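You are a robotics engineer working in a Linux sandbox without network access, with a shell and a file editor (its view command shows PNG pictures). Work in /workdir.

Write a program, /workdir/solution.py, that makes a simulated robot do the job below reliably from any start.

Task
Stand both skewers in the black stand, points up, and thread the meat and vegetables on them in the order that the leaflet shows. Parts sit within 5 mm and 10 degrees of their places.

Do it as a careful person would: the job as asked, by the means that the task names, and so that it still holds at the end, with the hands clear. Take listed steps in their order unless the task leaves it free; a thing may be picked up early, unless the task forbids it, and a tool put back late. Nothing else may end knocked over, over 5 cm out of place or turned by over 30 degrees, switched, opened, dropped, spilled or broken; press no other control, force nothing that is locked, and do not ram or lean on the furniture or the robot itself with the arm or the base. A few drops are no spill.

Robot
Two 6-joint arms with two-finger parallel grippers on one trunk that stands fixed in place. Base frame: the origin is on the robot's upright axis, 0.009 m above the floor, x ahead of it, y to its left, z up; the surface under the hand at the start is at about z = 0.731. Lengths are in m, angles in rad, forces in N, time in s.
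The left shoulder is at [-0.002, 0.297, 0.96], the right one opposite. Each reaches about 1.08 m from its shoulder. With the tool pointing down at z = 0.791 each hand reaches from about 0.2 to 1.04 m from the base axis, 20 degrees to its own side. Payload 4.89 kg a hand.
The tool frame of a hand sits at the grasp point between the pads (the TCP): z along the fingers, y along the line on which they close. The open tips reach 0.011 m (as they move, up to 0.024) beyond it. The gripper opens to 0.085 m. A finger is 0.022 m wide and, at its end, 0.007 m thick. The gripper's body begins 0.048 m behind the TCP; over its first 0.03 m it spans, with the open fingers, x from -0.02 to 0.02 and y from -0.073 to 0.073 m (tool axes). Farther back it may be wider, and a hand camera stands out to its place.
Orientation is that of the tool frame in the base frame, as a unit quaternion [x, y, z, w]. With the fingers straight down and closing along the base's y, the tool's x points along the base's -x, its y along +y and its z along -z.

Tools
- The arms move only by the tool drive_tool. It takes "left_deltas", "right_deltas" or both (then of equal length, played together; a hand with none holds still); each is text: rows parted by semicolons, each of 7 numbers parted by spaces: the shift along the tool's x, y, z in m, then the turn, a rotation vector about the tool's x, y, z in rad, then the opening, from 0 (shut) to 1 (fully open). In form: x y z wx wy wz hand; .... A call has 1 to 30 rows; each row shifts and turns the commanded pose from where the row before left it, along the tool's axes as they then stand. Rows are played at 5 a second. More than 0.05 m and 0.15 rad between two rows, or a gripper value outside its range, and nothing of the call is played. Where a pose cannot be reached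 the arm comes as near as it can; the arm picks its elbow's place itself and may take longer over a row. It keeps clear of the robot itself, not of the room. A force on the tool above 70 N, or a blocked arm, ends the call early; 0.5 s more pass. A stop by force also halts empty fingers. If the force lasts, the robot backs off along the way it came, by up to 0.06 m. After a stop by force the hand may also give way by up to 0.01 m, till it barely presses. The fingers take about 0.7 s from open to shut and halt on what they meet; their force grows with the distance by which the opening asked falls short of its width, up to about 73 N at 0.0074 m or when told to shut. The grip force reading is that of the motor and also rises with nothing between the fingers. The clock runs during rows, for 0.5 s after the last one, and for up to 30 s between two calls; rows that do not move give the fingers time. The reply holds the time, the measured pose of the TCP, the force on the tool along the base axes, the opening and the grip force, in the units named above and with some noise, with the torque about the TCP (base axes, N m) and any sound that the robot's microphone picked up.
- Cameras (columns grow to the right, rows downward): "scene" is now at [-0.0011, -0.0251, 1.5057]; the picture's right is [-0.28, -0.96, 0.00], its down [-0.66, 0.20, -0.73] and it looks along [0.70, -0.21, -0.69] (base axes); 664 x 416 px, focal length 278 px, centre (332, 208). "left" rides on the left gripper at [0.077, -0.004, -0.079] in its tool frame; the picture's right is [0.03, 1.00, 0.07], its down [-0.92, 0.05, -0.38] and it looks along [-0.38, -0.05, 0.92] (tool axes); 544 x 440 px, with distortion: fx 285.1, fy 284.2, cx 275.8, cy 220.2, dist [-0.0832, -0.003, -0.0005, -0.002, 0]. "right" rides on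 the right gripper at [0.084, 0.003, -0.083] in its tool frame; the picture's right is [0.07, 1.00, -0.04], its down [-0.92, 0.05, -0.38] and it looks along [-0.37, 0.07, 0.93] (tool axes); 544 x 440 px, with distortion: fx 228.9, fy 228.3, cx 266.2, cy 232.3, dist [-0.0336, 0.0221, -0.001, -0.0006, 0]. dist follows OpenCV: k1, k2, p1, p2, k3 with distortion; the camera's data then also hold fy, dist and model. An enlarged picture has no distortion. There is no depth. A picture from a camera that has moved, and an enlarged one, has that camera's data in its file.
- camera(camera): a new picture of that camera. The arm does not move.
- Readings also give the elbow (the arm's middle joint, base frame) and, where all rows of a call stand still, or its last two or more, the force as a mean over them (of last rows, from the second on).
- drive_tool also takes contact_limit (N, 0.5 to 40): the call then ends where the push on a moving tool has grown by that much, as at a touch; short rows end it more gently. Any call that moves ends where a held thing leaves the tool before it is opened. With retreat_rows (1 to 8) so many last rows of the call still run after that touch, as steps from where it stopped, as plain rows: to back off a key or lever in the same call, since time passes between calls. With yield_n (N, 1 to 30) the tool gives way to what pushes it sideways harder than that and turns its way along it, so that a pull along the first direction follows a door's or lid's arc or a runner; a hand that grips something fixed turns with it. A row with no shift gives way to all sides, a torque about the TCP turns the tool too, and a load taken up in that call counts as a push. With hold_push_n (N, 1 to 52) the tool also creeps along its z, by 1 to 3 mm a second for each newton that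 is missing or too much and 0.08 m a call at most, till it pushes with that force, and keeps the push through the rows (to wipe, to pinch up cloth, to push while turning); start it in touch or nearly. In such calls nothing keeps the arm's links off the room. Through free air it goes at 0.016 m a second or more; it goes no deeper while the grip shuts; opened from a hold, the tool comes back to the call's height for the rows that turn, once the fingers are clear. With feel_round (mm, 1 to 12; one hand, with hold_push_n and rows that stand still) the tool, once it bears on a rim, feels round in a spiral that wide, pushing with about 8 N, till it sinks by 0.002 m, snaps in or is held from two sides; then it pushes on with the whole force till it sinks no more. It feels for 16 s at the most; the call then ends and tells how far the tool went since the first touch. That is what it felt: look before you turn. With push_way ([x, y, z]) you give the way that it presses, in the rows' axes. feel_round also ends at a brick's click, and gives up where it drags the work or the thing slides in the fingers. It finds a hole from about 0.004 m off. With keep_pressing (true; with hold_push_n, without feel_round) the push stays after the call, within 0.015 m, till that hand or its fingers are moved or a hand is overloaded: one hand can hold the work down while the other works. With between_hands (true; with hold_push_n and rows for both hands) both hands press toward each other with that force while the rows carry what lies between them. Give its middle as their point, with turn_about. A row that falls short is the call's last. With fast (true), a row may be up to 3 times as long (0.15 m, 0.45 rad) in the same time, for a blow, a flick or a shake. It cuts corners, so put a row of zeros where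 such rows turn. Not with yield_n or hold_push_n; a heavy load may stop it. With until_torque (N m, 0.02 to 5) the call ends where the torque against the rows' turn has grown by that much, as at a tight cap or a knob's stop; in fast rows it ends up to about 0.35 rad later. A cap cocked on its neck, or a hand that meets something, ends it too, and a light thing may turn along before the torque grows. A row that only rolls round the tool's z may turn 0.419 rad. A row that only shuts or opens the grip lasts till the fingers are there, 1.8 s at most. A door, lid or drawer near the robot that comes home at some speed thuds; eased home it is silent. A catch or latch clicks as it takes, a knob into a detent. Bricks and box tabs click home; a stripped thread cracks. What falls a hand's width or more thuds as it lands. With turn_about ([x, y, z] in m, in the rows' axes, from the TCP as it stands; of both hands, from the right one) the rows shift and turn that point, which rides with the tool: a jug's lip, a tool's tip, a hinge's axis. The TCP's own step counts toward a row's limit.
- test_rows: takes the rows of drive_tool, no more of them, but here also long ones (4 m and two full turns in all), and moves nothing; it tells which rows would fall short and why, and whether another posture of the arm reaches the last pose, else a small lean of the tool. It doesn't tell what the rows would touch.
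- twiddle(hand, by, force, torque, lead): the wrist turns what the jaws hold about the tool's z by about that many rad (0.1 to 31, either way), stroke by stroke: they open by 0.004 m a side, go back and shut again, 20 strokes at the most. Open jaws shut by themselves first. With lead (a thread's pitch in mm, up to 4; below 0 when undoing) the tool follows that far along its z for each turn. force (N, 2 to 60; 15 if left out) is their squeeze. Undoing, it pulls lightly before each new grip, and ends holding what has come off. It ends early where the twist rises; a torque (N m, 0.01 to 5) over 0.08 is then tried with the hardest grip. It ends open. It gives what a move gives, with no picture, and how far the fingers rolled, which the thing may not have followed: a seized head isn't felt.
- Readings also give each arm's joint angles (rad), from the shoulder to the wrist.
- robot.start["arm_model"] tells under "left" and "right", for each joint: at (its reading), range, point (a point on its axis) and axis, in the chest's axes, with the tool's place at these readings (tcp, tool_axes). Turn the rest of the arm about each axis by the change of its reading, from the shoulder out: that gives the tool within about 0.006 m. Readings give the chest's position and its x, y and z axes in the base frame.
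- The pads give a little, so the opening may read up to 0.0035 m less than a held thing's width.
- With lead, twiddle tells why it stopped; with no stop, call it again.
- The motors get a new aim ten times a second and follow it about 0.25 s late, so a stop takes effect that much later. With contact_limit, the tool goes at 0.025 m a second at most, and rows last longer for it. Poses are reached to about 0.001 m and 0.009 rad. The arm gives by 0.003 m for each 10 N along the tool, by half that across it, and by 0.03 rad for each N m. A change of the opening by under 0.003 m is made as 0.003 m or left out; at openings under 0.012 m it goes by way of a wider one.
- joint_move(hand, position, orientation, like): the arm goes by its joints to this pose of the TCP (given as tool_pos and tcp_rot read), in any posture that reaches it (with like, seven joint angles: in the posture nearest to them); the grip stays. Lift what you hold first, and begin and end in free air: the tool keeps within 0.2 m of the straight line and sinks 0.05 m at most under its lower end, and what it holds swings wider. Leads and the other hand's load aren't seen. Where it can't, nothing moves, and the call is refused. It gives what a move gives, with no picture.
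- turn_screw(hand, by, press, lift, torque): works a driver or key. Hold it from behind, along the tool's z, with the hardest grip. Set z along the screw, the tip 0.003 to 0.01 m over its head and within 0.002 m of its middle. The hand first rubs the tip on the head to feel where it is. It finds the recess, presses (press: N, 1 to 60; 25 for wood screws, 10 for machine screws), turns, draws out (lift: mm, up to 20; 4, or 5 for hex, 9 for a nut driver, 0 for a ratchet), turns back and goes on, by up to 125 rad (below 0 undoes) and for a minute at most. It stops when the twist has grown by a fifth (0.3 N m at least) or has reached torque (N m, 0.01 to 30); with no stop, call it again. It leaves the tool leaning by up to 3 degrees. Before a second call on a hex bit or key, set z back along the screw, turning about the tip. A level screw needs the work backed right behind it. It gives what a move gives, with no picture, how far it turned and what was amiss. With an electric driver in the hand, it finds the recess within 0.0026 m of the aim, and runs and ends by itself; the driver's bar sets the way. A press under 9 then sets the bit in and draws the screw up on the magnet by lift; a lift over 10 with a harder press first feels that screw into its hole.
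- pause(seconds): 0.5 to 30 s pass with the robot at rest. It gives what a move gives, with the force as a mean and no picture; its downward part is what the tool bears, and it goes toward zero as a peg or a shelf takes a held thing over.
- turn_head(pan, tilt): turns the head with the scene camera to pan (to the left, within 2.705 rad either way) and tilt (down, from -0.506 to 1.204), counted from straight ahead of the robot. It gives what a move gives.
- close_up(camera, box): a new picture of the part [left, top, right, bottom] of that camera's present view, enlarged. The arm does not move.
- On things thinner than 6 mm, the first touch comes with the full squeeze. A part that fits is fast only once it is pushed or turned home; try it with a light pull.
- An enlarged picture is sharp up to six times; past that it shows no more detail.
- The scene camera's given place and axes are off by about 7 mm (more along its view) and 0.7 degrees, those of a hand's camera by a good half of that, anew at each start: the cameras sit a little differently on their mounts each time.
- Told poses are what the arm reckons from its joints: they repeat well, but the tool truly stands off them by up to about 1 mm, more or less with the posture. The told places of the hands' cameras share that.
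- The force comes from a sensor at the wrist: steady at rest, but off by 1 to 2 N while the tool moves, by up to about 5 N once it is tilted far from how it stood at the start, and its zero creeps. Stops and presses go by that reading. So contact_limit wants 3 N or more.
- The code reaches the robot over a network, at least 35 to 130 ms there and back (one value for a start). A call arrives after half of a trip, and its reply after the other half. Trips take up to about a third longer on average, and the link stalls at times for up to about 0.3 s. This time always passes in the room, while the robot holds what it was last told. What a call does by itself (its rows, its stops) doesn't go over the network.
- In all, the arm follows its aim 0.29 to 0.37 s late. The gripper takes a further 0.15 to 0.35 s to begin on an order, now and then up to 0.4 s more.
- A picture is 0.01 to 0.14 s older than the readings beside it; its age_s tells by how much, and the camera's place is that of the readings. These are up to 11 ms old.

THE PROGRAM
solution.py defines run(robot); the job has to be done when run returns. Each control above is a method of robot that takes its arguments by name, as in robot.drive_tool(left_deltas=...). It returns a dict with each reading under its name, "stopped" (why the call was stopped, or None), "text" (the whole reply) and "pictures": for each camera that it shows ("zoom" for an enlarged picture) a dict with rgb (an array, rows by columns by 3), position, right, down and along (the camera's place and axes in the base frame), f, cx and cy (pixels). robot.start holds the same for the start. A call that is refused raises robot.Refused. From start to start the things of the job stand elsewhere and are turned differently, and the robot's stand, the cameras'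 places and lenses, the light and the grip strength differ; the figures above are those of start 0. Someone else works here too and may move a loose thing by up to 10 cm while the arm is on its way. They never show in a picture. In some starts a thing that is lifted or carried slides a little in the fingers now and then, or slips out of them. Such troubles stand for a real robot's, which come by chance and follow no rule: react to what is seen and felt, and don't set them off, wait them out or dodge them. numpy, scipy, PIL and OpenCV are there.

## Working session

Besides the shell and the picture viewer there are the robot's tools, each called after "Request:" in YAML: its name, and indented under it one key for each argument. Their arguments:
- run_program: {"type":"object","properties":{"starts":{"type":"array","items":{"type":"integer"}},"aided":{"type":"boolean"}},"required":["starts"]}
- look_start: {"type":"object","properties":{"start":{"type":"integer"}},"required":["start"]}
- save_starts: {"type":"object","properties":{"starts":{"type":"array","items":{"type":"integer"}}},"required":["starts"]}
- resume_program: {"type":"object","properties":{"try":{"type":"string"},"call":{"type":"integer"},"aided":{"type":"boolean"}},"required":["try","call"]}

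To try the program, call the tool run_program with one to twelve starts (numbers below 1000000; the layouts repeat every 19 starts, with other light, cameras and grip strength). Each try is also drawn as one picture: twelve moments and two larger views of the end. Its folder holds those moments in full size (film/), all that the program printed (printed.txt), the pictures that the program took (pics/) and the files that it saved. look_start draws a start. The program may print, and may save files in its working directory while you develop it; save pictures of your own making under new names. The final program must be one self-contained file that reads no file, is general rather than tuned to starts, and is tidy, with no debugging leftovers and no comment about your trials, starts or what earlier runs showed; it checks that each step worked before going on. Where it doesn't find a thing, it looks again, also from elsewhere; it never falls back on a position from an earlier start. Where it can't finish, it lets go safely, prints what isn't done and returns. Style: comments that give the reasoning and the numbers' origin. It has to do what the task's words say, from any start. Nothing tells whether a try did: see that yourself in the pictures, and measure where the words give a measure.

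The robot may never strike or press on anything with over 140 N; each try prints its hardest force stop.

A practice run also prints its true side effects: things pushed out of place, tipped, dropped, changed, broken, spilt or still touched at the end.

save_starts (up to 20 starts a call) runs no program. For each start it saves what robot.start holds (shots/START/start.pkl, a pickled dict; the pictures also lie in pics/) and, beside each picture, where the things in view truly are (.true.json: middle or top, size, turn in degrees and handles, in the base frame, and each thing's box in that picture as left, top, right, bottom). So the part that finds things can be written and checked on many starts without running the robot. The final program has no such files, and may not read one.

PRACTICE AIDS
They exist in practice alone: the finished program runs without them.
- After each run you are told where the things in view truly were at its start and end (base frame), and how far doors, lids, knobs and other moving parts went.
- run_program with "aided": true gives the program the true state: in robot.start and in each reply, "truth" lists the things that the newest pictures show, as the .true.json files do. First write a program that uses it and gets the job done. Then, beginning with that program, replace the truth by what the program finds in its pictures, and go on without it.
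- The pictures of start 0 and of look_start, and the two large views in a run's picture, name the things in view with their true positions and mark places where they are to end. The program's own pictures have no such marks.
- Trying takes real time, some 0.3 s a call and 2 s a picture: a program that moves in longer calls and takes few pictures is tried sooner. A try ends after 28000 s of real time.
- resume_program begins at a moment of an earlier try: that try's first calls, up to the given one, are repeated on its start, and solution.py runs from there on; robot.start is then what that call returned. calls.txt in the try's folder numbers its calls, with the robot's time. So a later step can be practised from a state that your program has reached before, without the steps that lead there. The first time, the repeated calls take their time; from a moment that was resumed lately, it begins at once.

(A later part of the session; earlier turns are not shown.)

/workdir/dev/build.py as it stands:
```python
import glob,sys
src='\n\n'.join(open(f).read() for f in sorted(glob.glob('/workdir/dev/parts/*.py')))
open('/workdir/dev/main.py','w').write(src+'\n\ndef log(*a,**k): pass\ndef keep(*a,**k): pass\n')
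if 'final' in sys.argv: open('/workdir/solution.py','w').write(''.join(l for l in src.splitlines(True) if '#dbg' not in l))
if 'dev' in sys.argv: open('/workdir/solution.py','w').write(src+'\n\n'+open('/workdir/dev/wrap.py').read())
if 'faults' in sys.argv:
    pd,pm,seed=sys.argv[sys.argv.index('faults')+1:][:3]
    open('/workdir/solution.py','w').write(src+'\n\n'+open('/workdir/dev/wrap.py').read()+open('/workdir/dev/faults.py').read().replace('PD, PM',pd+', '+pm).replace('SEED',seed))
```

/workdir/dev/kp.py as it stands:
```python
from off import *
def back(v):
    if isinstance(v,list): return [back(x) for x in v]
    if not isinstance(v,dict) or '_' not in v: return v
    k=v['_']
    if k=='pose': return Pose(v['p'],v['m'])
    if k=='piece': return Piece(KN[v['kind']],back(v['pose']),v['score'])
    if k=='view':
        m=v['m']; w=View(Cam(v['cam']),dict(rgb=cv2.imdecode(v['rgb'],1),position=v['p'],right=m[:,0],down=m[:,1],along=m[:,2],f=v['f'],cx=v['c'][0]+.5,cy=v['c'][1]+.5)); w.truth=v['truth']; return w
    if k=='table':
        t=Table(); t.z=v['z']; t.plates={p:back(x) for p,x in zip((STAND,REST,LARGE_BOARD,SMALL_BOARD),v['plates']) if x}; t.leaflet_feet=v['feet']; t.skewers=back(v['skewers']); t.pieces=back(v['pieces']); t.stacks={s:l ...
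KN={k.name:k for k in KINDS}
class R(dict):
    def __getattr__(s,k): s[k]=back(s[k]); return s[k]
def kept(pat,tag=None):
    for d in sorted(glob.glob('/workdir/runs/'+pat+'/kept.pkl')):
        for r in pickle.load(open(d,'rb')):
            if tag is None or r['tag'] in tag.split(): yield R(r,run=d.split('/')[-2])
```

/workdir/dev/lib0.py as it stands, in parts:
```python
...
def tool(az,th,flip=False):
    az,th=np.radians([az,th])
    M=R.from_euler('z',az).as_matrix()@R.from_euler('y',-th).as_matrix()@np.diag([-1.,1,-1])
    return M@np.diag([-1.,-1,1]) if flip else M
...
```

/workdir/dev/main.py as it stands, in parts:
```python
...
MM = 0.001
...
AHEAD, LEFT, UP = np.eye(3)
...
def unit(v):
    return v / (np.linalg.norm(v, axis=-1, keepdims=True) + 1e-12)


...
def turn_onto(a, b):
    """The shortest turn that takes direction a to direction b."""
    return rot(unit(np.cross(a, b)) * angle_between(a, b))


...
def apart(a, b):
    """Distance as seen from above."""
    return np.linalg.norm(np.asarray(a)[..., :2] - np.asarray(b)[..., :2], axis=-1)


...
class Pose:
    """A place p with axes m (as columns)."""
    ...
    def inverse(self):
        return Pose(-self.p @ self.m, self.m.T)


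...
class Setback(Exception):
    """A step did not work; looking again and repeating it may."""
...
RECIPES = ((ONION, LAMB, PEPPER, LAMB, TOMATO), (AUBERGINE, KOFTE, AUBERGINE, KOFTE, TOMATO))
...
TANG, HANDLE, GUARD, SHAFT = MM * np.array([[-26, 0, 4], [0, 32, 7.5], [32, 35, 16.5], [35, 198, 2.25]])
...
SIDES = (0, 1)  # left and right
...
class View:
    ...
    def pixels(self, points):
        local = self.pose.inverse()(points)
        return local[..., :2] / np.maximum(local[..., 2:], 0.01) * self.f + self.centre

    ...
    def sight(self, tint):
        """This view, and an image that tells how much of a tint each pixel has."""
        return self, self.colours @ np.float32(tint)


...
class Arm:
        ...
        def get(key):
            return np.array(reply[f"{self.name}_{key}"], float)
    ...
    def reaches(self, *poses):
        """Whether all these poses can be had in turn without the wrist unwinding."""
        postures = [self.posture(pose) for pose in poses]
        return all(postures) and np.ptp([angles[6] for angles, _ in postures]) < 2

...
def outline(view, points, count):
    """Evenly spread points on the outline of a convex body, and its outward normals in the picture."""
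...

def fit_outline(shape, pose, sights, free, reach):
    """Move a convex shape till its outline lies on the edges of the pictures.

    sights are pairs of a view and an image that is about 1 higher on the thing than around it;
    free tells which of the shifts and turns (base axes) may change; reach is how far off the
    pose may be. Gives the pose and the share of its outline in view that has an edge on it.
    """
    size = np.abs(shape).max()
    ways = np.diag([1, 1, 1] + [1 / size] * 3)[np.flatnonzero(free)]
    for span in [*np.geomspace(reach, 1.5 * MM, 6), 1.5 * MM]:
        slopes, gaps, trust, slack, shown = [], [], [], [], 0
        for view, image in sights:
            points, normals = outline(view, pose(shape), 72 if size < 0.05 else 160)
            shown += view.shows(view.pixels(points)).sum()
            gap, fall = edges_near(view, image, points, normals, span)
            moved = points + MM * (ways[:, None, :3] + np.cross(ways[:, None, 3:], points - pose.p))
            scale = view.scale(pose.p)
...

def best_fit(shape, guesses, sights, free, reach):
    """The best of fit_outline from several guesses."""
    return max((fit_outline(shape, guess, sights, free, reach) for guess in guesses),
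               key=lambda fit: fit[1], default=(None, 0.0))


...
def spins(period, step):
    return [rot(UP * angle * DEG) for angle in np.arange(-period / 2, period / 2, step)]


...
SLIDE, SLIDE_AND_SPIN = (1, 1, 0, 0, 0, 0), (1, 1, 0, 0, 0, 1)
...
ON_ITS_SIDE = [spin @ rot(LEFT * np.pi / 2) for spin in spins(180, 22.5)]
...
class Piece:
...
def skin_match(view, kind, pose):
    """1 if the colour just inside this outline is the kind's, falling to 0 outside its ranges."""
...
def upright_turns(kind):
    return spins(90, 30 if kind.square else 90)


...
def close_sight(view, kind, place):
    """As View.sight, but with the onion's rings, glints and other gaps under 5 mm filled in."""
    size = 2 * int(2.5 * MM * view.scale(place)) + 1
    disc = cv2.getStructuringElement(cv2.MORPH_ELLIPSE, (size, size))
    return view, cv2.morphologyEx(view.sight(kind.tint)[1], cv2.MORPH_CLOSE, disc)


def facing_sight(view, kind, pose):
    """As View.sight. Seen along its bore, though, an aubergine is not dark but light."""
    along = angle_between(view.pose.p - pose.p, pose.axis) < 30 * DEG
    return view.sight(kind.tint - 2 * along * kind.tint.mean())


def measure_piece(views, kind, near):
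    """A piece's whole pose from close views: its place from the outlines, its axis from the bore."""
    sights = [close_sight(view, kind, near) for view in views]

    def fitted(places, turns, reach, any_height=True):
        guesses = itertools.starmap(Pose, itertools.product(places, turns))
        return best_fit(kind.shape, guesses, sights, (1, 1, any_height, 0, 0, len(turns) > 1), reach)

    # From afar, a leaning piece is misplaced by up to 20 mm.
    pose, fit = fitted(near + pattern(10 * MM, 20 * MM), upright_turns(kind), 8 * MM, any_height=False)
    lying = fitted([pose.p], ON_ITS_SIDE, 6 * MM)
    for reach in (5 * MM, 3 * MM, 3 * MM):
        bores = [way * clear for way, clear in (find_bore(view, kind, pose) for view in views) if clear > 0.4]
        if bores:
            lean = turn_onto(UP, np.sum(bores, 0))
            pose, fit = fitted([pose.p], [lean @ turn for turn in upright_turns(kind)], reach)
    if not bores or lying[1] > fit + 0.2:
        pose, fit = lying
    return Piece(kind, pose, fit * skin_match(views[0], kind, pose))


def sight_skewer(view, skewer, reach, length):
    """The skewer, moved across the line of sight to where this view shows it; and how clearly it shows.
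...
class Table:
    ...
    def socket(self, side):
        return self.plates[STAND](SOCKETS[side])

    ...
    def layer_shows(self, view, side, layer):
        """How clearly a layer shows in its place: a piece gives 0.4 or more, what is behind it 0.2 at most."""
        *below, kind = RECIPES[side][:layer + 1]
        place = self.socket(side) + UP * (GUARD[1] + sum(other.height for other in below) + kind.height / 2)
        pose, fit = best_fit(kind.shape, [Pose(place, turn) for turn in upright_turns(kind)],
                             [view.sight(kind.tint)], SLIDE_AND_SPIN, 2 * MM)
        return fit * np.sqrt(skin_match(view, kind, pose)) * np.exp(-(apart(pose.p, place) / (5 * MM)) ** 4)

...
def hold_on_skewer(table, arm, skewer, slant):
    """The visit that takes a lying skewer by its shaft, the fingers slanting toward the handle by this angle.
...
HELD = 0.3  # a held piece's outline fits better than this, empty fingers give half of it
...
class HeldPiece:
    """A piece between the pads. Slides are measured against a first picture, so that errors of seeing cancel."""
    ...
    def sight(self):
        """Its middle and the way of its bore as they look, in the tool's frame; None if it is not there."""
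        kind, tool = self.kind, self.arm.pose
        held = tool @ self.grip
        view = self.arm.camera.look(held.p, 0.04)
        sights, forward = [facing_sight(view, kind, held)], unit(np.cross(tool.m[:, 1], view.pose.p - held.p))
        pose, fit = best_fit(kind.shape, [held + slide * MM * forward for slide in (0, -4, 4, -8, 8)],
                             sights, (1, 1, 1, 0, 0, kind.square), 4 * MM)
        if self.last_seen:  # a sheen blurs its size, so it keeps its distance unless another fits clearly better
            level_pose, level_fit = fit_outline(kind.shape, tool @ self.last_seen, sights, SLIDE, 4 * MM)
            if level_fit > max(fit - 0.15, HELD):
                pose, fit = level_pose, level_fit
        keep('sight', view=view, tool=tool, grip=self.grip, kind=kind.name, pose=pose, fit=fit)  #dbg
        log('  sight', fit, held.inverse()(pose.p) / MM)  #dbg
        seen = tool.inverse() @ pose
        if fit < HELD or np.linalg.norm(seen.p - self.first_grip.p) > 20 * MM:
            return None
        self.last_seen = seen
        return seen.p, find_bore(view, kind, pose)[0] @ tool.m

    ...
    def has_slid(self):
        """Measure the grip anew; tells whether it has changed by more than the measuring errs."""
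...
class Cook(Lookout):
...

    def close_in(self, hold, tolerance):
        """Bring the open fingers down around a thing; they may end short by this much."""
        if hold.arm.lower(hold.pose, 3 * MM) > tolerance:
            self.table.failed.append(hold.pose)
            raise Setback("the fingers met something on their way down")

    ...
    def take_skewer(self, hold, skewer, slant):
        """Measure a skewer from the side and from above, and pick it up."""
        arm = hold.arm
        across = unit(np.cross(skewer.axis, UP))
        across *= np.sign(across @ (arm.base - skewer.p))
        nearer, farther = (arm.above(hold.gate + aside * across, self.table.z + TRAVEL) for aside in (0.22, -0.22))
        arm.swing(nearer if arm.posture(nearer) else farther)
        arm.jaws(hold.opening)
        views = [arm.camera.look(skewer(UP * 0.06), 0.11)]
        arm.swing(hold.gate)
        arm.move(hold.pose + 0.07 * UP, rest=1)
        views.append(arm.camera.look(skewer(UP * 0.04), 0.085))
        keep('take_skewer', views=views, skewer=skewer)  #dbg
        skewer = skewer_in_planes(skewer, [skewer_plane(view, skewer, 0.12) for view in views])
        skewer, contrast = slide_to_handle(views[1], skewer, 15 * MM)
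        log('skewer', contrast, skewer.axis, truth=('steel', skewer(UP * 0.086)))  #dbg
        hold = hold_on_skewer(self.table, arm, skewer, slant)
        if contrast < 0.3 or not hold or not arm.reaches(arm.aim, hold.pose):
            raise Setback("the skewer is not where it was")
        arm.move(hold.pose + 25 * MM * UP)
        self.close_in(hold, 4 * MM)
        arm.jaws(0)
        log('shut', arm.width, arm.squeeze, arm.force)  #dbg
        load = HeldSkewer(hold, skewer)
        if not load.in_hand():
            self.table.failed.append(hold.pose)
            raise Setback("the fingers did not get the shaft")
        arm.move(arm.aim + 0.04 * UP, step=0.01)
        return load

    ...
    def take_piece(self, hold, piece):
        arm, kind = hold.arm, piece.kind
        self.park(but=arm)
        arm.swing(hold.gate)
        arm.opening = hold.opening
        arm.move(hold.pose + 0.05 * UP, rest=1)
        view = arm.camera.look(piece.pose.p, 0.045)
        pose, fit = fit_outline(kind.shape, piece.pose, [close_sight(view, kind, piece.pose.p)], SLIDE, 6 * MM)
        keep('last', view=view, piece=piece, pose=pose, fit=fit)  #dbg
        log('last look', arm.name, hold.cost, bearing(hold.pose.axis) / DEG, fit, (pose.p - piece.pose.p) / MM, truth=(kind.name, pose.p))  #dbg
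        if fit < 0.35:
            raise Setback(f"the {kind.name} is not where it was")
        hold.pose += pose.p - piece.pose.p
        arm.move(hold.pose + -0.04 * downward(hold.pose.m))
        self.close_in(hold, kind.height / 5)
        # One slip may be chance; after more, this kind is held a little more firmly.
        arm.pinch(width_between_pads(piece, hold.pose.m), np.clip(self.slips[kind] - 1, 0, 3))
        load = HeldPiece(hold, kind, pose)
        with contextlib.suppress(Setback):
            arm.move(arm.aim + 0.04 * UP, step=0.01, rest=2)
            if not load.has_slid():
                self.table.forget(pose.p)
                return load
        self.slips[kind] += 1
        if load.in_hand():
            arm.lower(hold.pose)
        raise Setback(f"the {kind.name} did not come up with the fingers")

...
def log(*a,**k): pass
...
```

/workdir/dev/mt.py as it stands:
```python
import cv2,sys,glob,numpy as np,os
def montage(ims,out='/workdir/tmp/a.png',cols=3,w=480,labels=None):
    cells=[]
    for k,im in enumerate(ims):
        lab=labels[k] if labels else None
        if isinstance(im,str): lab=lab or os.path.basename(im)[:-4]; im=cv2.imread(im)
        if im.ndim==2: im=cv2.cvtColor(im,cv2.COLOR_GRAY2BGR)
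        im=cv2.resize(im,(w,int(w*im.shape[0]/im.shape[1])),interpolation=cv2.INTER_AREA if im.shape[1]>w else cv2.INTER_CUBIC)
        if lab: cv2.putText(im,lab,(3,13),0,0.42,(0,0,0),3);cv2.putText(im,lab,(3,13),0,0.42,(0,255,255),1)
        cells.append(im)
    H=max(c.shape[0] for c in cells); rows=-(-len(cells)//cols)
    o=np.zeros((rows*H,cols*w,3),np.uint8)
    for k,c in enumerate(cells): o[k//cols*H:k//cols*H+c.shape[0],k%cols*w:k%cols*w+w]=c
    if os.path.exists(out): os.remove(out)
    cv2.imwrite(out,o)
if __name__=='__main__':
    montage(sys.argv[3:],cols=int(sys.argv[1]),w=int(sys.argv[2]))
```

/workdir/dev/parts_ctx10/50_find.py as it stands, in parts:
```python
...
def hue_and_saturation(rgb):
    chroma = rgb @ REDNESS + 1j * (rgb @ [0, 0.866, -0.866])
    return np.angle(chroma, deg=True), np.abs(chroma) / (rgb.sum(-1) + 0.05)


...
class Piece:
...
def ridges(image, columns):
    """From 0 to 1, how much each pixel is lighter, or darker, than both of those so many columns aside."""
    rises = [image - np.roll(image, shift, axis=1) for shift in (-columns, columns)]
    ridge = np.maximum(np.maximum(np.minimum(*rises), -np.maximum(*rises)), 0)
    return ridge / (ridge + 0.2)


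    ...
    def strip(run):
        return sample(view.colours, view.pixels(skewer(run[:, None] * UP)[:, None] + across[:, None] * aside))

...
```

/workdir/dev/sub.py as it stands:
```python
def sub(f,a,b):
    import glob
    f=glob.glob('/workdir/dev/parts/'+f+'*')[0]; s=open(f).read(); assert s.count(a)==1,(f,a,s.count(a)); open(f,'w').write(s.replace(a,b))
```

```bash
cd /workdir/dev && sed -i 's/yaw=(bearing(k.axis)\/DEG-rest\[.yaw.\]+90)%180-90 if on else 0/yaw=0/; s/Pool(6)/Pool(2)/; s/Pool(4)/Pool(2)/' sk14.py && python sk14.py | grep -v 526 && cp parts/50_find.py /tmp/50_old.py && python - <<'EOF'
from sub import sub
sub('50',"""    light = cv2.GaussianBlur(strip(run)[..., 2], (21, 1), MM / cell)
    ridge = ridges(light, 14)
""","""    shaft = cv2.GaussianBlur(strip(run), (21, 1), MM / cell)
    # Steel may be just as light as the wood behind it, but it is greyer.
    ridge = np.maximum(ridges(shaft[..., 2], 14), ridges(2 * hue_and_saturation(shaft)[1], 14))
""")
EOF
python build.py dev >/dev/null; python sk14.py
```

```text
T 169 169 mean [ 0.23  0.02  0.78  0.   -0.27  0.86] sd [0.75 0.84 1.31 0.   0.84 0.21] minc 0.05
    65 035_start313 171 [ 1.18 -0.09  3.77  0.    0.57  0.96]
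    85 036_start313 172 [0.93 0.28 3.59 0.   0.41 0.92]
    296 045_start511 165 [ 1.57 -0.05  3.97  0.   -0.    0.96]
F 19 19 mean [-0.2   0.06 -0.45  0.    0.27  0.81] sd [1.06 0.71 2.7  0.   1.46 0.18] minc 0.42
    222 041_start419 178 [ 0.92  1.1   0.88  0.   -0.22  0.42]
    225 041_start419 349 [ -2.51   0.12 -10.72   0.     6.16   0.91]
I 145 145 mean [-0.69  0.08 -1.29  0.26  0.    0.73] sd [0.99 0.4  1.11 0.46 0.   0.18] minc -0.02
    38 035_start305 142 [-0.06 -1.05 -3.72  0.22  0.    0.73]
    40 035_start305 187 [-0.59 -0.98 -4.61  0.61  0.    0.61]
    259 045_start495 161 [-0.36 -1.06 -4.    0.2   0.    0.79]
    261 045_start495 212 [ 0.14 -0.35 -4.32  0.35  0.    0.7 ]
N 10 2 mean [ 0.    0.    0.    0.    0.   -0.54] sd [0.   0.   0.   0.   0.   0.45] minc -0.99
T 169 169 mean [ 0.25 -0.15  1.09  0.   -0.04  0.91] sd [0.79 0.56 1.19 0.   0.4  0.09] minc 0.43
    65 035_start313 171 [ 1.16 -0.2   3.98  0.    0.73  0.95]
    85 036_start313 172 [1.17 0.11 3.72 0.   0.51 0.92]
    296 045_start511 165 [ 1.57 -0.05  3.97  0.   -0.    0.96]
    328 046_start526 294 [ 1.38 -0.15  3.72  0.    0.87  0.95]
    332 046_start526 624 [ 1.7  -0.32  3.74  0.    0.59  0.96]
    334 046_start526 830 [ 1.5  -0.23  3.71  0.    0.76  0.95]
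    346 046_start528 435 [ 0.41  0.32 -0.01  0.   -0.34  0.43]
F 19 19 mean [-0.23  0.04 -0.56  0.    0.37  0.81] sd [1.06 0.69 2.61 0.   1.43 0.18] minc 0.41
    222 041_start419 178 [ 0.49  0.88 -1.78  0.    1.83  0.41]
    225 041_start419 349 [ -2.47  -0.07 -10.36   0.     5.88   0.91]
I 145 145 mean [-0.61  0.08 -1.3   0.2   0.    0.77] sd [0.93 0.4  1.12 0.36 0.   0.08] minc 0.33
    38 035_start305 142 [-0.15 -1.05 -3.72  0.27  0.    0.73]
    40 035_start305 187 [-0.54 -0.98 -4.6   0.64  0.    0.61]
    259 045_start495 161 [-0.34 -1.06 -4.    0.18  0.    0.79]
    261 045_start495 212 [ 0.15 -0.35 -4.32  0.35  0.    0.7 ]
N 10 2 mean [ 0.    0.    0.    0.    0.   -0.54] sd [0.   0.   0.   0.   0.   0.45] minc -1.0
```

```bash
cd /workdir/dev && cat > st5.py <<'EOF'
from kp import *
import sys,os,main
from multiprocessing import Pool
def load(d):
    return [dict(run=d.split('/')[-2],t=r['t'],table=r['table'],stack=r['stack']) for r in pickle.load(open(d,'rb')) if r['tag']=='survey' and 'stack' in r and r['stack'].get('truth')]
if not os.path.exists('st5.pkl'):
    with Pool(2) as p: C=sum(p.map(load,sorted(glob.glob('../runs/04[1-9]*/kept.pkl')+glob.glob('../runs/0[5-9]*/kept.pkl'))),[])
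    pickle.dump(C,open('st5.pkl','wb'))
C=pickle.load(open('st5.pkl','rb'))
def one(i):
    r=R(C[i]); T=r.table; v=r.stack; O=[]
    for side in SIDES:
        so=T.socket(side); L=[t for t in v.truth if apart(t['centre'],so)<.008]
        sk=any('steel' in t['name'] for t in L); n=len([t for t in L if 'skewer' not in t['name']])
        if n==0: O.append(('sk%d'%sk,sight_skewer(v,Pose(so),4*MM,.19)[1],i,side))
        if sk:
            if n: O.append(('top '+RECIPES[side][n-1].name+str(n),T.layer_shows(v,side,n-1),i,side))
            if n<5: O.append(('nxt '+RECIPES[side][n].name+str(n+1),T.layer_shows(v,side,n),i,side))
            if n<4: O.append(('nx2',T.layer_shows(v,side,n+1),i,side))
    return O
if __name__=='__main__':
    with Pool(2) as p: O=sum(p.map(one,range(len(C))),[])
    for k in sorted({o[0] for o in O}):
        L=sorted([o for o in O if o[0]==k],key=lambda o:o[1],reverse=k[0]=='n' or k=='sk0'); seen=set(); s=''
        for o in L:
            if C[o[2]]['run'] not in seen and len(seen)<4: seen.add(C[o[2]]['run']); s+=' %.2f(%s #%d)'%(o[1],C[o[2]]['run'][-3:],o[2])
        print(k,len(L),'median %.2f'%np.median([o[1] for o in L]),s)
EOF
time python st5.py
```

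```text
nx2 403 median 0.00  0.19(502 #138) 0.11(511 #199) 0.11(524 #270) 0.10(510 #187)
nxt aubergine1 46 median 0.04  0.12(422 #57) 0.11(512 #209) 0.10(417 #21) 0.08(510 #183)
nxt aubergine3 52 median 0.02  0.12(524 #274) 0.08(528 #344) 0.08(495 #82) 0.08(511 #201)
nxt kofte2 39 median 0.00  0.01(499 #108) 0.00(524 #270) 0.00(505 #147) 0.00(508 #160)
nxt kofte4 38 median 0.00  0.06(499 #112) 0.03(509 #176) 0.01(508 #163) 0.00(527 #330)
nxt lamb2 41 median 0.00  0.01(521 #236) 0.00(511 #197) 0.00(495 #79) 0.00(528 #341)
nxt lamb4 38 median 0.00  0.00(528 #345) 0.00(520 #227) 0.00(502 #137) 0.00(501 #124)
nxt onion1 91 median 0.00  0.08(527 #324) 0.07(501 #117) 0.07(421 #44) 0.07(505 #144)
nxt pepper3 58 median 0.00  0.00(520 #225) 0.00(525 #293) 0.00(528 #343) 0.00(502 #135)
nxt tomato5 76 median 0.00  0.12(509 #179) 0.11(528 #348) 0.09(502 #140) 0.05(505 #152)
sk0 167 median 0.04  0.20(423 #58) 0.19(499 #103) 0.17(523 #250) 0.16(525 #282)
sk1 137 median 0.77  0.51(417 #21) 0.54(422 #57) 0.61(528 #338) 0.61(526 #314)
top aubergine1 39 median 0.72  0.58(512 #211) 0.65(509 #173) 0.68(502 #133) 0.70(511 #199)
top aubergine3 38 median 0.55  0.42(509 #176) 0.48(502 #138) 0.49(520 #228) 0.50(525 #300)
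top kofte2 52 median 0.78  0.60(528 #345) 0.62(499 #109) 0.67(524 #275) 0.67(509 #174)
top kofte4 38 median 0.67  0.27(528 #348) 0.38(499 #113) 0.44(509 #179) 0.45(511 #205)
top lamb2 58 median 0.78  0.68(512 #212) 0.69(511 #200) 0.70(528 #343) 0.71(499 #109)
top lamb4 38 median 0.73  0.64(510 #190) 0.64(528 #348) 0.69(509 #178) 0.70(501 #126)
top onion1 41 median 0.88  0.49(521 #236) 0.65(512 #211) 0.81(511 #198) 0.82(497 #93)
top pepper3 38 median 0.87  0.78(528 #346) 0.79(509 #175) 0.81(512 #215) 0.82(494 #70)
top tomato5 74 median 0.78  0.52(501 #128) 0.56(511 #206) 0.58(521 #247) 0.62(502 #141)
real	0m7.131s
user	0m12.231s
sys	0m0.879s
```

```bash
cd /workdir/dev && cat > st6.py <<'EOF'
from st5 import *
from mt import montage
ims=[]
for i,side,layer in [(348,1,3),(113,1,3),(179,1,3),(176,1,2),(236,0,0),(274,1,2)]:
    r=R(C[i]); T=r.table; v=r.stack
    *below,kind=RECIPES[side][:layer+1]
    place=T.socket(side)+UP*(GUARD[1]+sum(o.height for o in below)+kind.height/2)
    pose,fit=best_fit(kind.shape,[Pose(place,t) for t in upright_turns(kind)],[v.sight(kind.tint)],SLIDE_AND_SPIN,2*MM)
    print(i,round(fit,2),round(skin_match(v,kind,pose),2),((pose.p-place)/MM).round(1))
    im=cv2.resize(v.rgb[...,::-1],None,fx=3,fy=3,interpolation=cv2.INTER_CUBIC)
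    for p in v.pixels(outline(v,pose(kind.shape),40)[0]): cv2.circle(im,tuple(int(x) for x in p*3+1),1,(0,255,0),-1)
    c=(v.pixels(place)*3).astype(int); ims.append(im[max(c[1]-200,0):c[1]+200,max(c[0]-200,0):c[0]+200].copy())
montage(ims,cols=3,w=400)
EOF
python st6.py
```

```text
348 0.27 1.0 [ 0.5 -0.3  0. ]
113 0.38 1.0 [0.7 1.2 0. ]
179 0.44 1.0 [ 1.2 -0.4  0. ]
176 0.44 1.0 [-1.5  1.7  0. ]
236 0.87 0.32 [-1.1  0.7  0. ]
274 0.13 1.0 [-1.3  1.6  0. ]
```

View /workdir/tmp/a.png

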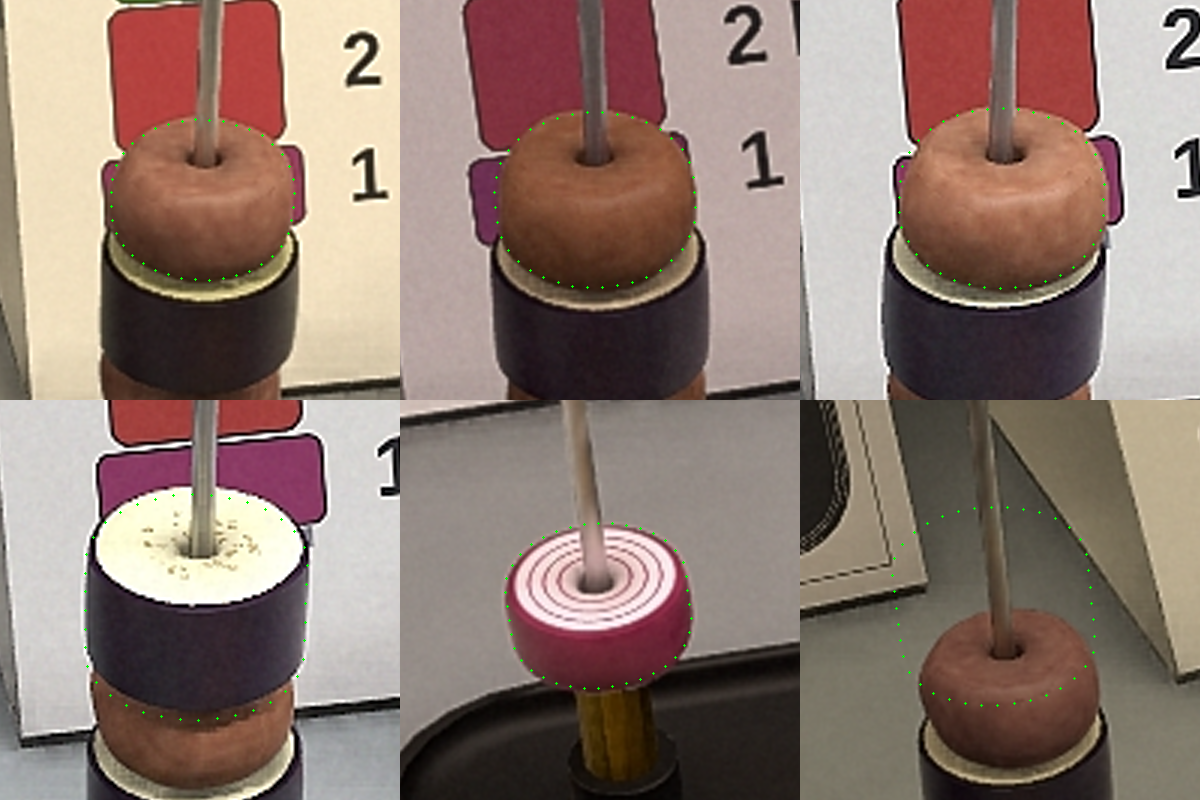

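```bash
cd /workdir/dev && python - <<'EOF'
from sub import sub
sub('60','''a piece gives 0.4 or more, what is behind it 0.2 at most."""''','''a piece gives 0.3 or more, what is behind it hardly 0.1."""''')
sub('60',"""                if stack and self.layer_shows(view, side, len(stack) - 1) < 0.15:
                    log('! not on the skewer', side, len(stack))  #dbg
                    stack.pop()
                elif len(stack) < len(recipe) and self.layer_shows(view, side, len(stack)) > 0.33:
                    log('! on the skewer after all', side, len(stack))  #dbg
                    stack.append(recipe[len(stack)])
""","""                if len(stack) < len(recipe) and self.layer_shows(view, side, len(stack)) > 0.3:
                    log('! on the skewer after all', side, len(stack))  #dbg
                    stack.append(recipe[len(stack)])
                elif stack and self.layer_shows(view, side, len(stack) - 1) < 0.1:
                    log('! not on the skewer', side, len(stack))  #dbg
                    stack.pop()
""")
sub('50',"# sight_skewer gives over 0.4 for a skewer, and under 0.2 for the print behind it","# sight_skewer gives over 0.5 for a skewer, and up to 0.2 for the print behind it")
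sub('50',"SKEWER_SHOWS = 0.3 ","SKEWER_SHOWS = 0.35 ")
EOF
python build.py dev >/dev/null; cat v4.py; python v4.py 046_start524 960 1580
```

```text
from kp import *
# usage: v4.py run t0 t1 [run t0 t1 ...]
ims=[];L=[]
a=sys.argv[1:]
for run,t0,t1 in zip(a[::3],a[1::3],a[2::3]):
  for r in kept(run,'sight last after inspect'):
    if float(t0)<=r.t<=float(t1):
        if r.tag=='sight': K=KN[r.kind]; im=overlay(r.view,r.pose.p,.035,[r.pose(K.shape)]); L.append('%.0f sight %.2f'%(r.t,r.fit))
        elif r.tag=='last': im=overlay(r.view,r.pose.p,.04,[r.pose(r.piece.kind.shape)]); L.append('%.0f last %.2f'%(r.t,r.fit))
        elif r.tag=='inspect':
            p=r.piece; ims.append(overlay(r.views[0],p.pose.p,.04,[p.pose(p.kind.shape)])); L.append('%.0f insp %s %.2f'%(r.t,p.kind.name,p.score)); im=overlay(r.views[1],p.pose.p,.04,[p.pose(p.kind.shape)]); L.append('')
        else: im=overlay(r.view,r.place,.04,[]); L.append('%.0f after'%r.t)
        ims.append(im)
montage(ims,cols=min(7,len(ims)),w=220,labels=L)
```

View /workdir/tmp/a.png

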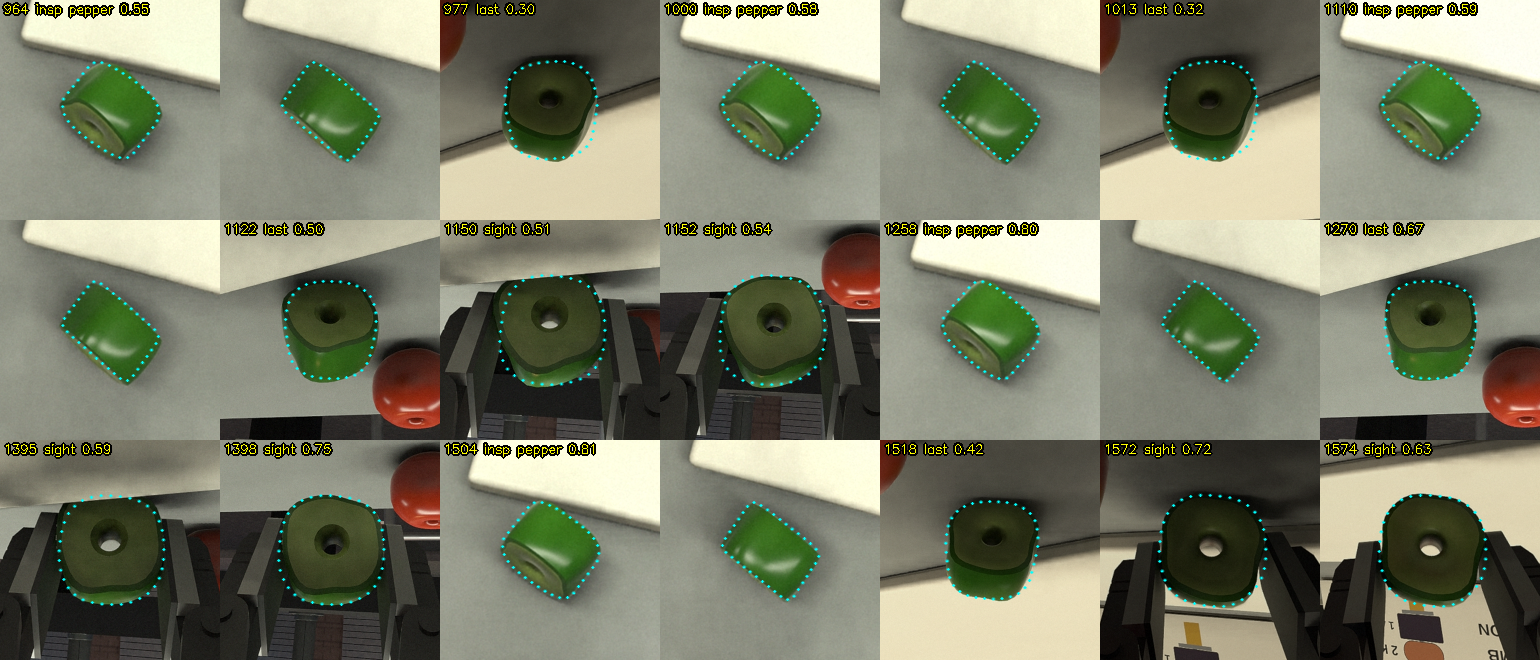

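```bash
cd /workdir/dev && cat > ly.py <<'EOF'
from kp import *
import os
from multiprocessing import Pool
def load(d):
    return [dict(r,run=d.split('/')[-2]) for r in pickle.load(open(d,'rb')) if r['tag'] in('inspect','last') and abs(r['piece']['pose']['m'][2,2])<.3]
if not os.path.exists('ly.pkl'):
    with Pool(2) as p: C=sum(p.map(load,sorted(glob.glob('../runs/03[4-9]*/kept.pkl')+glob.glob('../runs/0[4-9]*/kept.pkl'))),[])
    pickle.dump(C,open('ly.pkl','wb'))
C=[R(r) for r in pickle.load(open('ly.pkl','rb'))]
for r in C:
    p=r.piece;k=p.kind
    if not k.square or p.score<.4: continue
    V=r.views if r.tag=='inspect' else [r.view]
    S=[close_sight(v,k,p.pose.p) for v in V]
    F=[fit_outline(k.shape,Pose(p.pose.p,p.pose.m@s),S,(1,1,1,0,0,1) if len(V)>1 else SLIDE,3*MM if len(V)>1 else 6*MM)[1] for s in spins(90,15)]
    print(r['run'],round(r.t),r.tag,k.name,np.round(F,2))
EOF
python ly.py
```

```text
034_start106 604 inspect pepper [0.62 0.62 0.73 0.83 0.86 0.72]
034_start106 611 last pepper [0.32 0.38 0.45 0.52 0.52 0.39]
034_start106 672 inspect pepper [0.62 0.63 0.74 0.83 0.86 0.72]
034_start106 679 last pepper [0.32 0.34 0.43 0.52 0.53 0.4 ]
034_start106 820 inspect pepper [0.6  0.6  0.72 0.81 0.84 0.69]
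034_start106 827 last pepper [0.34 0.35 0.43 0.52 0.54 0.42]
034_start106 964 inspect pepper [0.59 0.59 0.71 0.8  0.83 0.68]
034_start106 971 last pepper [0.33 0.36 0.46 0.54 0.54 0.42]
034_start106 1109 inspect pepper [0.59 0.6  0.71 0.81 0.83 0.68]
034_start106 1116 last pepper [0.33 0.34 0.44 0.52 0.53 0.42]
034_start106 1249 inspect pepper [0.69 0.71 0.76 0.78 0.84 0.78]
034_start106 1256 last pepper [0.39 0.36 0.4  0.54 0.55 0.5 ]
034_start106 1366 inspect pepper [0.58 0.6  0.71 0.81 0.82 0.67]
034_start106 1373 last pepper [0.34 0.35 0.46 0.55 0.56 0.42]
034_start106 1521 inspect pepper [0.58 0.59 0.71 0.8  0.82 0.67]
034_start106 1528 last pepper [0.33 0.36 0.45 0.55 0.57 0.42]
034_start201 604 inspect pepper [0.6  0.6  0.72 0.81 0.84 0.72]
034_start201 610 last pepper [0.32 0.34 0.44 0.56 0.54 0.41]
034_start201 722 inspect pepper [0.62 0.61 0.72 0.81 0.83 0.72]
034_start201 729 last pepper [0.4  0.4  0.53 0.68 0.64 0.49]
034_start201 910 inspect pepper [0.6  0.6  0.72 0.81 0.84 0.7 ]
034_start201 917 last pepper [0.34 0.35 0.45 0.58 0.54 0.42]
036_start106 640 inspect pepper [0.62 0.62 0.74 0.83 0.86 0.71]
036_start106 648 last pepper [0.33 0.36 0.44 0.52 0.53 0.42]
036_start315 737 inspect pepper [0.63 0.63 0.75 0.8  0.82 0.73]
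036_start315 744 last pepper [0.32 0.3  0.38 0.56 0.57 0.43]
039_start106 769 inspect pepper [0.61 0.61 0.74 0.8  0.83 0.71]
039_start106 777 last pepper [0.32 0.33 0.43 0.56 0.57 0.42]
040_start407 1404 inspect lamb [0.73 0.68 0.72 0.89 0.73 0.69]
040_start407 1416 last lamb [0.25 0.29 0.5  0.8  0.47 0.36]
040_start411 1284 inspect pepper [0.67 0.67 0.74 0.73 0.69 0.67]
040_start411 1295 last pepper [0.47 0.48 0.6  0.72 0.69 0.53]
045_start505 1029 inspect pepper [0.63 0.62 0.71 0.76 0.78 0.73]
045_start505 1041 last pepper [0.35 0.36 0.46 0.61 0.61 0.47]
046_start524 964 inspect pepper [0.63 0.61 0.6  0.55 0.63 0.68]
046_start524 977 last pepper [0.32 0.22 0.25 0.3  0.35 0.41]
046_start524 1000 inspect pepper [0.62 0.61 0.6  0.57 0.63 0.69]
046_start524 1013 last pepper [0.33 0.24 0.27 0.32 0.4  0.45]
046_start524 1110 inspect pepper [0.62 0.61 0.59 0.59 0.63 0.68]
046_start524 1122 last pepper [0.59 0.49 0.46 0.5  0.58 0.63]
046_start524 1258 inspect pepper [0.58 0.59 0.71 0.79 0.83 0.69]
046_start524 1270 last pepper [0.45 0.5  0.58 0.67 0.7  0.55]
046_start524 1504 inspect pepper [0.59 0.59 0.71 0.81 0.82 0.69]
046_start524 1518 last pepper [0.23 0.22 0.29 0.42 0.43 0.31]
```

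```bash
cd /workdir/dev && python - <<'EOF'
from sub import sub
sub('40',"def fit_outline(shape, pose, sights, free, reach):","def fit_outline(shape, pose, sights, free, reach, up=UP):")
sub('40',"""    free tells which of the shifts and turns (base axes) may change; reach is how far off the
    pose may be. Gives the pose and the share of its outline in view that has an edge on it.""","""    free tells which of the shifts and turns may change, in axes whose z is up; reach is how far off
    the pose may be. Gives the pose and the share of its outline in view that has an edge on it.""")
sub('40',"    ways = np.diag([1, 1, 1] + [1 / size] * 3)[np.flatnonzero(free)]","    ways = np.kron(np.diag([1, 1 / size]), turn_onto(UP, up).T)[np.flatnonzero(free)]")
sub('40',"def best_fit(shape, guesses, sights, free, reach):","def best_fit(shape, guesses, *how):")
sub('40',"""    return max((fit_outline(shape, guess, sights, free, reach) for guess in guesses),
               key=lambda fit: fit[1], default=(None, 0.0))""","""    return max((fit_outline(shape, guess, *how) for guess in guesses), key=lambda fit: fit[1], default=(None, 0.0))""")
sub('50',"""    if not bores or lying[1] > fit + 0.2:
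        pose, fit = lying
""","""    if not bores or lying_fit > fit + 0.2:
        pose, fit = fitted([lying.p], [lying.m @ roll for roll in spins(90, 10)], 3 * MM)  # it may stand on a corner
""")
sub('50',"    lying = fitted([pose.p], ON_ITS_SIDE, 6 * MM)","    lying, lying_fit = fitted([pose.p], ON_ITS_SIDE, 6 * MM)")
sub('78',"""        sights, forward = [facing_sight(view, kind, held)], unit(np.cross(tool.m[:, 1], view.pose.p - held.p))
        pose, fit = best_fit(kind.shape, [held + slide * MM * forward for slide in (0, -4, 4, -8, 8)],
                             sights, (1, 1, 1, 0, 0, kind.square), 4 * MM)
        if self.last_seen:  # a sheen blurs its size, so it keeps its distance unless another fits clearly better
            level_pose, level_fit = fit_outline(kind.shape, tool @ self.last_seen, sights, SLIDE, 4 * MM)
            if level_fit > max(fit - 0.15, HELD):
                pose, fit = level_pose, level_fit
""","""        sights, line = [facing_sight(view, kind, held)], view.pose.p - held.p
        guesses = [held + slide * MM * unit(np.cross(tool.m[:, 1], line)) for slide in (0, -4, 4, -8, 8)]
        pose, fit = best_fit(kind.shape, guesses, sights, (1, 1, 1, 0, 0, kind.square), 4 * MM, held.axis)
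        if self.last_seen:  # a sheen blurs its size, so it keeps its distance unless another fits clearly better
            as_far, its_fit = fit_outline(kind.shape, tool @ self.last_seen, sights, SLIDE, 4 * MM, line)
            if its_fit > max(fit - 0.15, HELD):
                pose, fit = as_far, its_fit
""")
sub('80',"""            self.table.failed.append(hold.pose)
            raise Setback("the fingers met something on their way down")""","""            raise self.failure(hold, "the fingers met something on their way down")""")
sub('80',"""            self.table.failed.append(hold.pose)
            raise Setback("the fingers did not get the shaft")""","""            raise self.failure(hold, "the fingers did not get the shaft")""")
sub('80',"""            raise Setback(f"the {kind.name} is not where it was")""","""            raise self.failure(hold, f"the {kind.name} is not where it was")""")
sub('80',"""        hold = hold_on_skewer(self.table, arm, skewer, slant)
        if contrast < 0.3 or not hold or not arm.reaches(arm.aim, hold.pose):
            raise Setback("the skewer is not where it was")""","""        planned, hold = hold, hold_on_skewer(self.table, arm, skewer, slant)
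        if contrast < 0.3 or not hold or not arm.reaches(arm.aim, hold.pose):
            raise self.failure(planned, "the skewer is not where it was")""")
sub('80',"""    def close_in(self, hold, tolerance):""","""    def failure(self, hold, reason):
        \"\"\"A setback after which another hold is preferred, and with it another view.\"\"\"
        self.table.failed.append(hold.pose)
        return Setback(reason)

    def close_in(self, hold, tolerance):""")
EOF
python build.py dev >/dev/null
cat > hs.py <<'EOF'
# replay of HeldPiece on kept sights: reports slides that the truth does not show, and the reverse
from kp import *
import os,sys,main,types
from multiprocessing import Pool
def runone(d):
    K=[R(r) for r in pickle.load(open(d,'rb')) if r['tag'] in('sight','last')]; O=[]; h=None; new=False
    for r in K:
        if r.tag=='last': new=True; h=None; continue
        cam=types.SimpleNamespace(look=lambda *a,r=r:r.view,mount=r.tool.inverse()@r.view.pose)
        T=[t for t in r.view.truth or [] if r['kind'] in t['name']]
        tp=min((r.tool.inverse()(t['centre']) for t in T),key=np.linalg.norm) if T else None
        if new:
            new=False; arm=types.SimpleNamespace(pose=r.tool,camera=cam,squeeze=0); t0=tp
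            try: h=HeldPiece(types.SimpleNamespace(arm=arm),KN[r['kind']],r.tool@r.grip); O.append(None)
            except Setback as e: O.append((d[8:20],round(r.t),r['kind'],'first',None if tp is None else ((tp-r.grip.p)/MM).round(1)))
        elif h:
            arm.pose,arm.camera=r.tool,cam
            try: s=h.has_slid()
            except Setback: s='gone'
            true=None if tp is None or t0 is None else np.linalg.norm(tp-t0)/MM
            O.append((d[8:20],round(r.t),r['kind'],s,true and round(true,1)) if true is not None and bool(s)!=(true>4) else None)
            if s: t0=tp
    return O
if __name__=='__main__':
    with Pool(2) as p: O=sum(p.map(runone,sorted(sum((glob.glob('../runs/'+x+'/kept.pkl') for x in sys.argv[1:]),[]))),[])
    print(len(O)); [print(o) for o in O if o]
EOF
time python hs.py '039*' '040*' '045*' '046*' '036_start106' '036_start315'
```

```text
1618
('039_start203', 1482, 'tomato', 'gone', np.float64(0.1))
('046_start523', 1701, 'lamb', np.False_, np.float64(7.3))
('046_start523', 1719, 'lamb', np.False_, np.float64(7.6))
('046_start523', 1722, 'lamb', np.False_, np.float64(8.2))
real	0m32.207s
user	0m54.654s
sys	0m2.063s
```

```bash
cd /workdir/dev && grep -v "feel\|pinch " ../runs/039_start203/log.txt | awk '$1>1440 && $1<1500' | cut -c1-140; grep -v "feel\|pinch " ../runs/046_start523/log.txt | awk '$1>1590 && $1<1740' | cut -c1-140; python v4.py 039_start203 1440 1500 046_start523 1590 1740
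```

```text
1477.2 ! soft pinched -0.38 -0.645 1.04 1 
1477.2   sight 0.781 [-0.189  0.43   0.119] 
1479.5   sight 0.0591 [6.  5.7 1.4] 
1481.7   sight 0.0602 [5.6 5.8 2.7] 
1481.7 ! SETBACK thread_next (0) the tomato did not come up with the fingers 
1491.8 stand by scene 0.841 [0.13  0.011 0.   ] | err [-0.3  0.6  0. ] tilt 0
1590.8 stand by scene 0.823 [0.068 0.042 0.   ] | err [-0.3  0.4 -0.2] tilt 0
1590.8 stand by hand 0.775 | err [ 0.7  0.6 -0.2] tilt 0
1596.2   sight 0.961 [ 0.7 -0.6 -8.1] 
1596.2 in hand [-0.497 -0.087 -0.057] 1.87 1.2 | err [-0.2  0.5 -0.3] tilt 0
1600.1   sight 0.958 [ 1.4 -0.3 -8.1] 
1600.1 in hand [0.268 0.047 0.03 ] 1.45 1.3 | err [ 0.   0.6 -0.7] tilt 0
1608.8 seated [ 0.928 -0.245  1.109] [-2.5 -0.8  1.6] 1.3 
1616.5 stand by scene 0.814 [-1.167 -0.273  0.   ] | err [-0.4  0.3 -0.2] tilt 0
1616.5 stack 0 3 (0.904 7.78e-16) 
1616.5 stack 1 3 (0.542 0.000253) 
1627.2 inspect lamb 0.854 lamb 0.858 [0.006 0.028 1.   ] | err [-0.1 -0.7  0. ] tilt 0
1639.8 last look right 0.704 -19.6 0.851 [0.278 0.979 0.   ] | err [ 0.2  0.3 -0.2] tilt 0
1698.8 pinched 0.1 0.3 0.9 0 
1698.8   sight 0.855 [ 0.4 -0.2 -1.5] 
1701.0   sight 0.553 [-0.4  1.3 -1.5] 
1701.0 in hand [-0.745  0.003 -0.078] -1.31 0.5 | err [-1.3  0.6  7. ] tilt 3
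1713.0 stand by scene 0.683 [ 0.099 -0.535  0.   ] | err [-0.3 -0.2 -0.2] tilt 0
1713.0 stand by hand 0.809 | err [ 0.7  0.4 -0.2] tilt 0
1718.6   sight 0.573 [ 0.544  1.337 -1.434] 
1718.6 in hand [ 0.158 -0.001  0.016] 1.03 0.4 | err [-1.5  0.3  7.2] tilt 3
1722.5   sight 0.584 [ 0.469  1.42  -1.45 ] 
1722.5 in hand [ 0.082 -0.     0.008] 0.763 0 | err [-1.1  0.2  7.9] tilt 3
1730.8 seated [-0.523  0.517 -0.741] [-2.3 -0.7  2.6] 1.1 
1739.4 stand by scene 0.816 [-1.138  0.059  0.   ] | err [-0.4  0.4 -0.2] tilt 0
1739.4 stack 0 4 (0.8 0.0001) 
1739.4 stack 1 3 (0.54 0.000351) 
```

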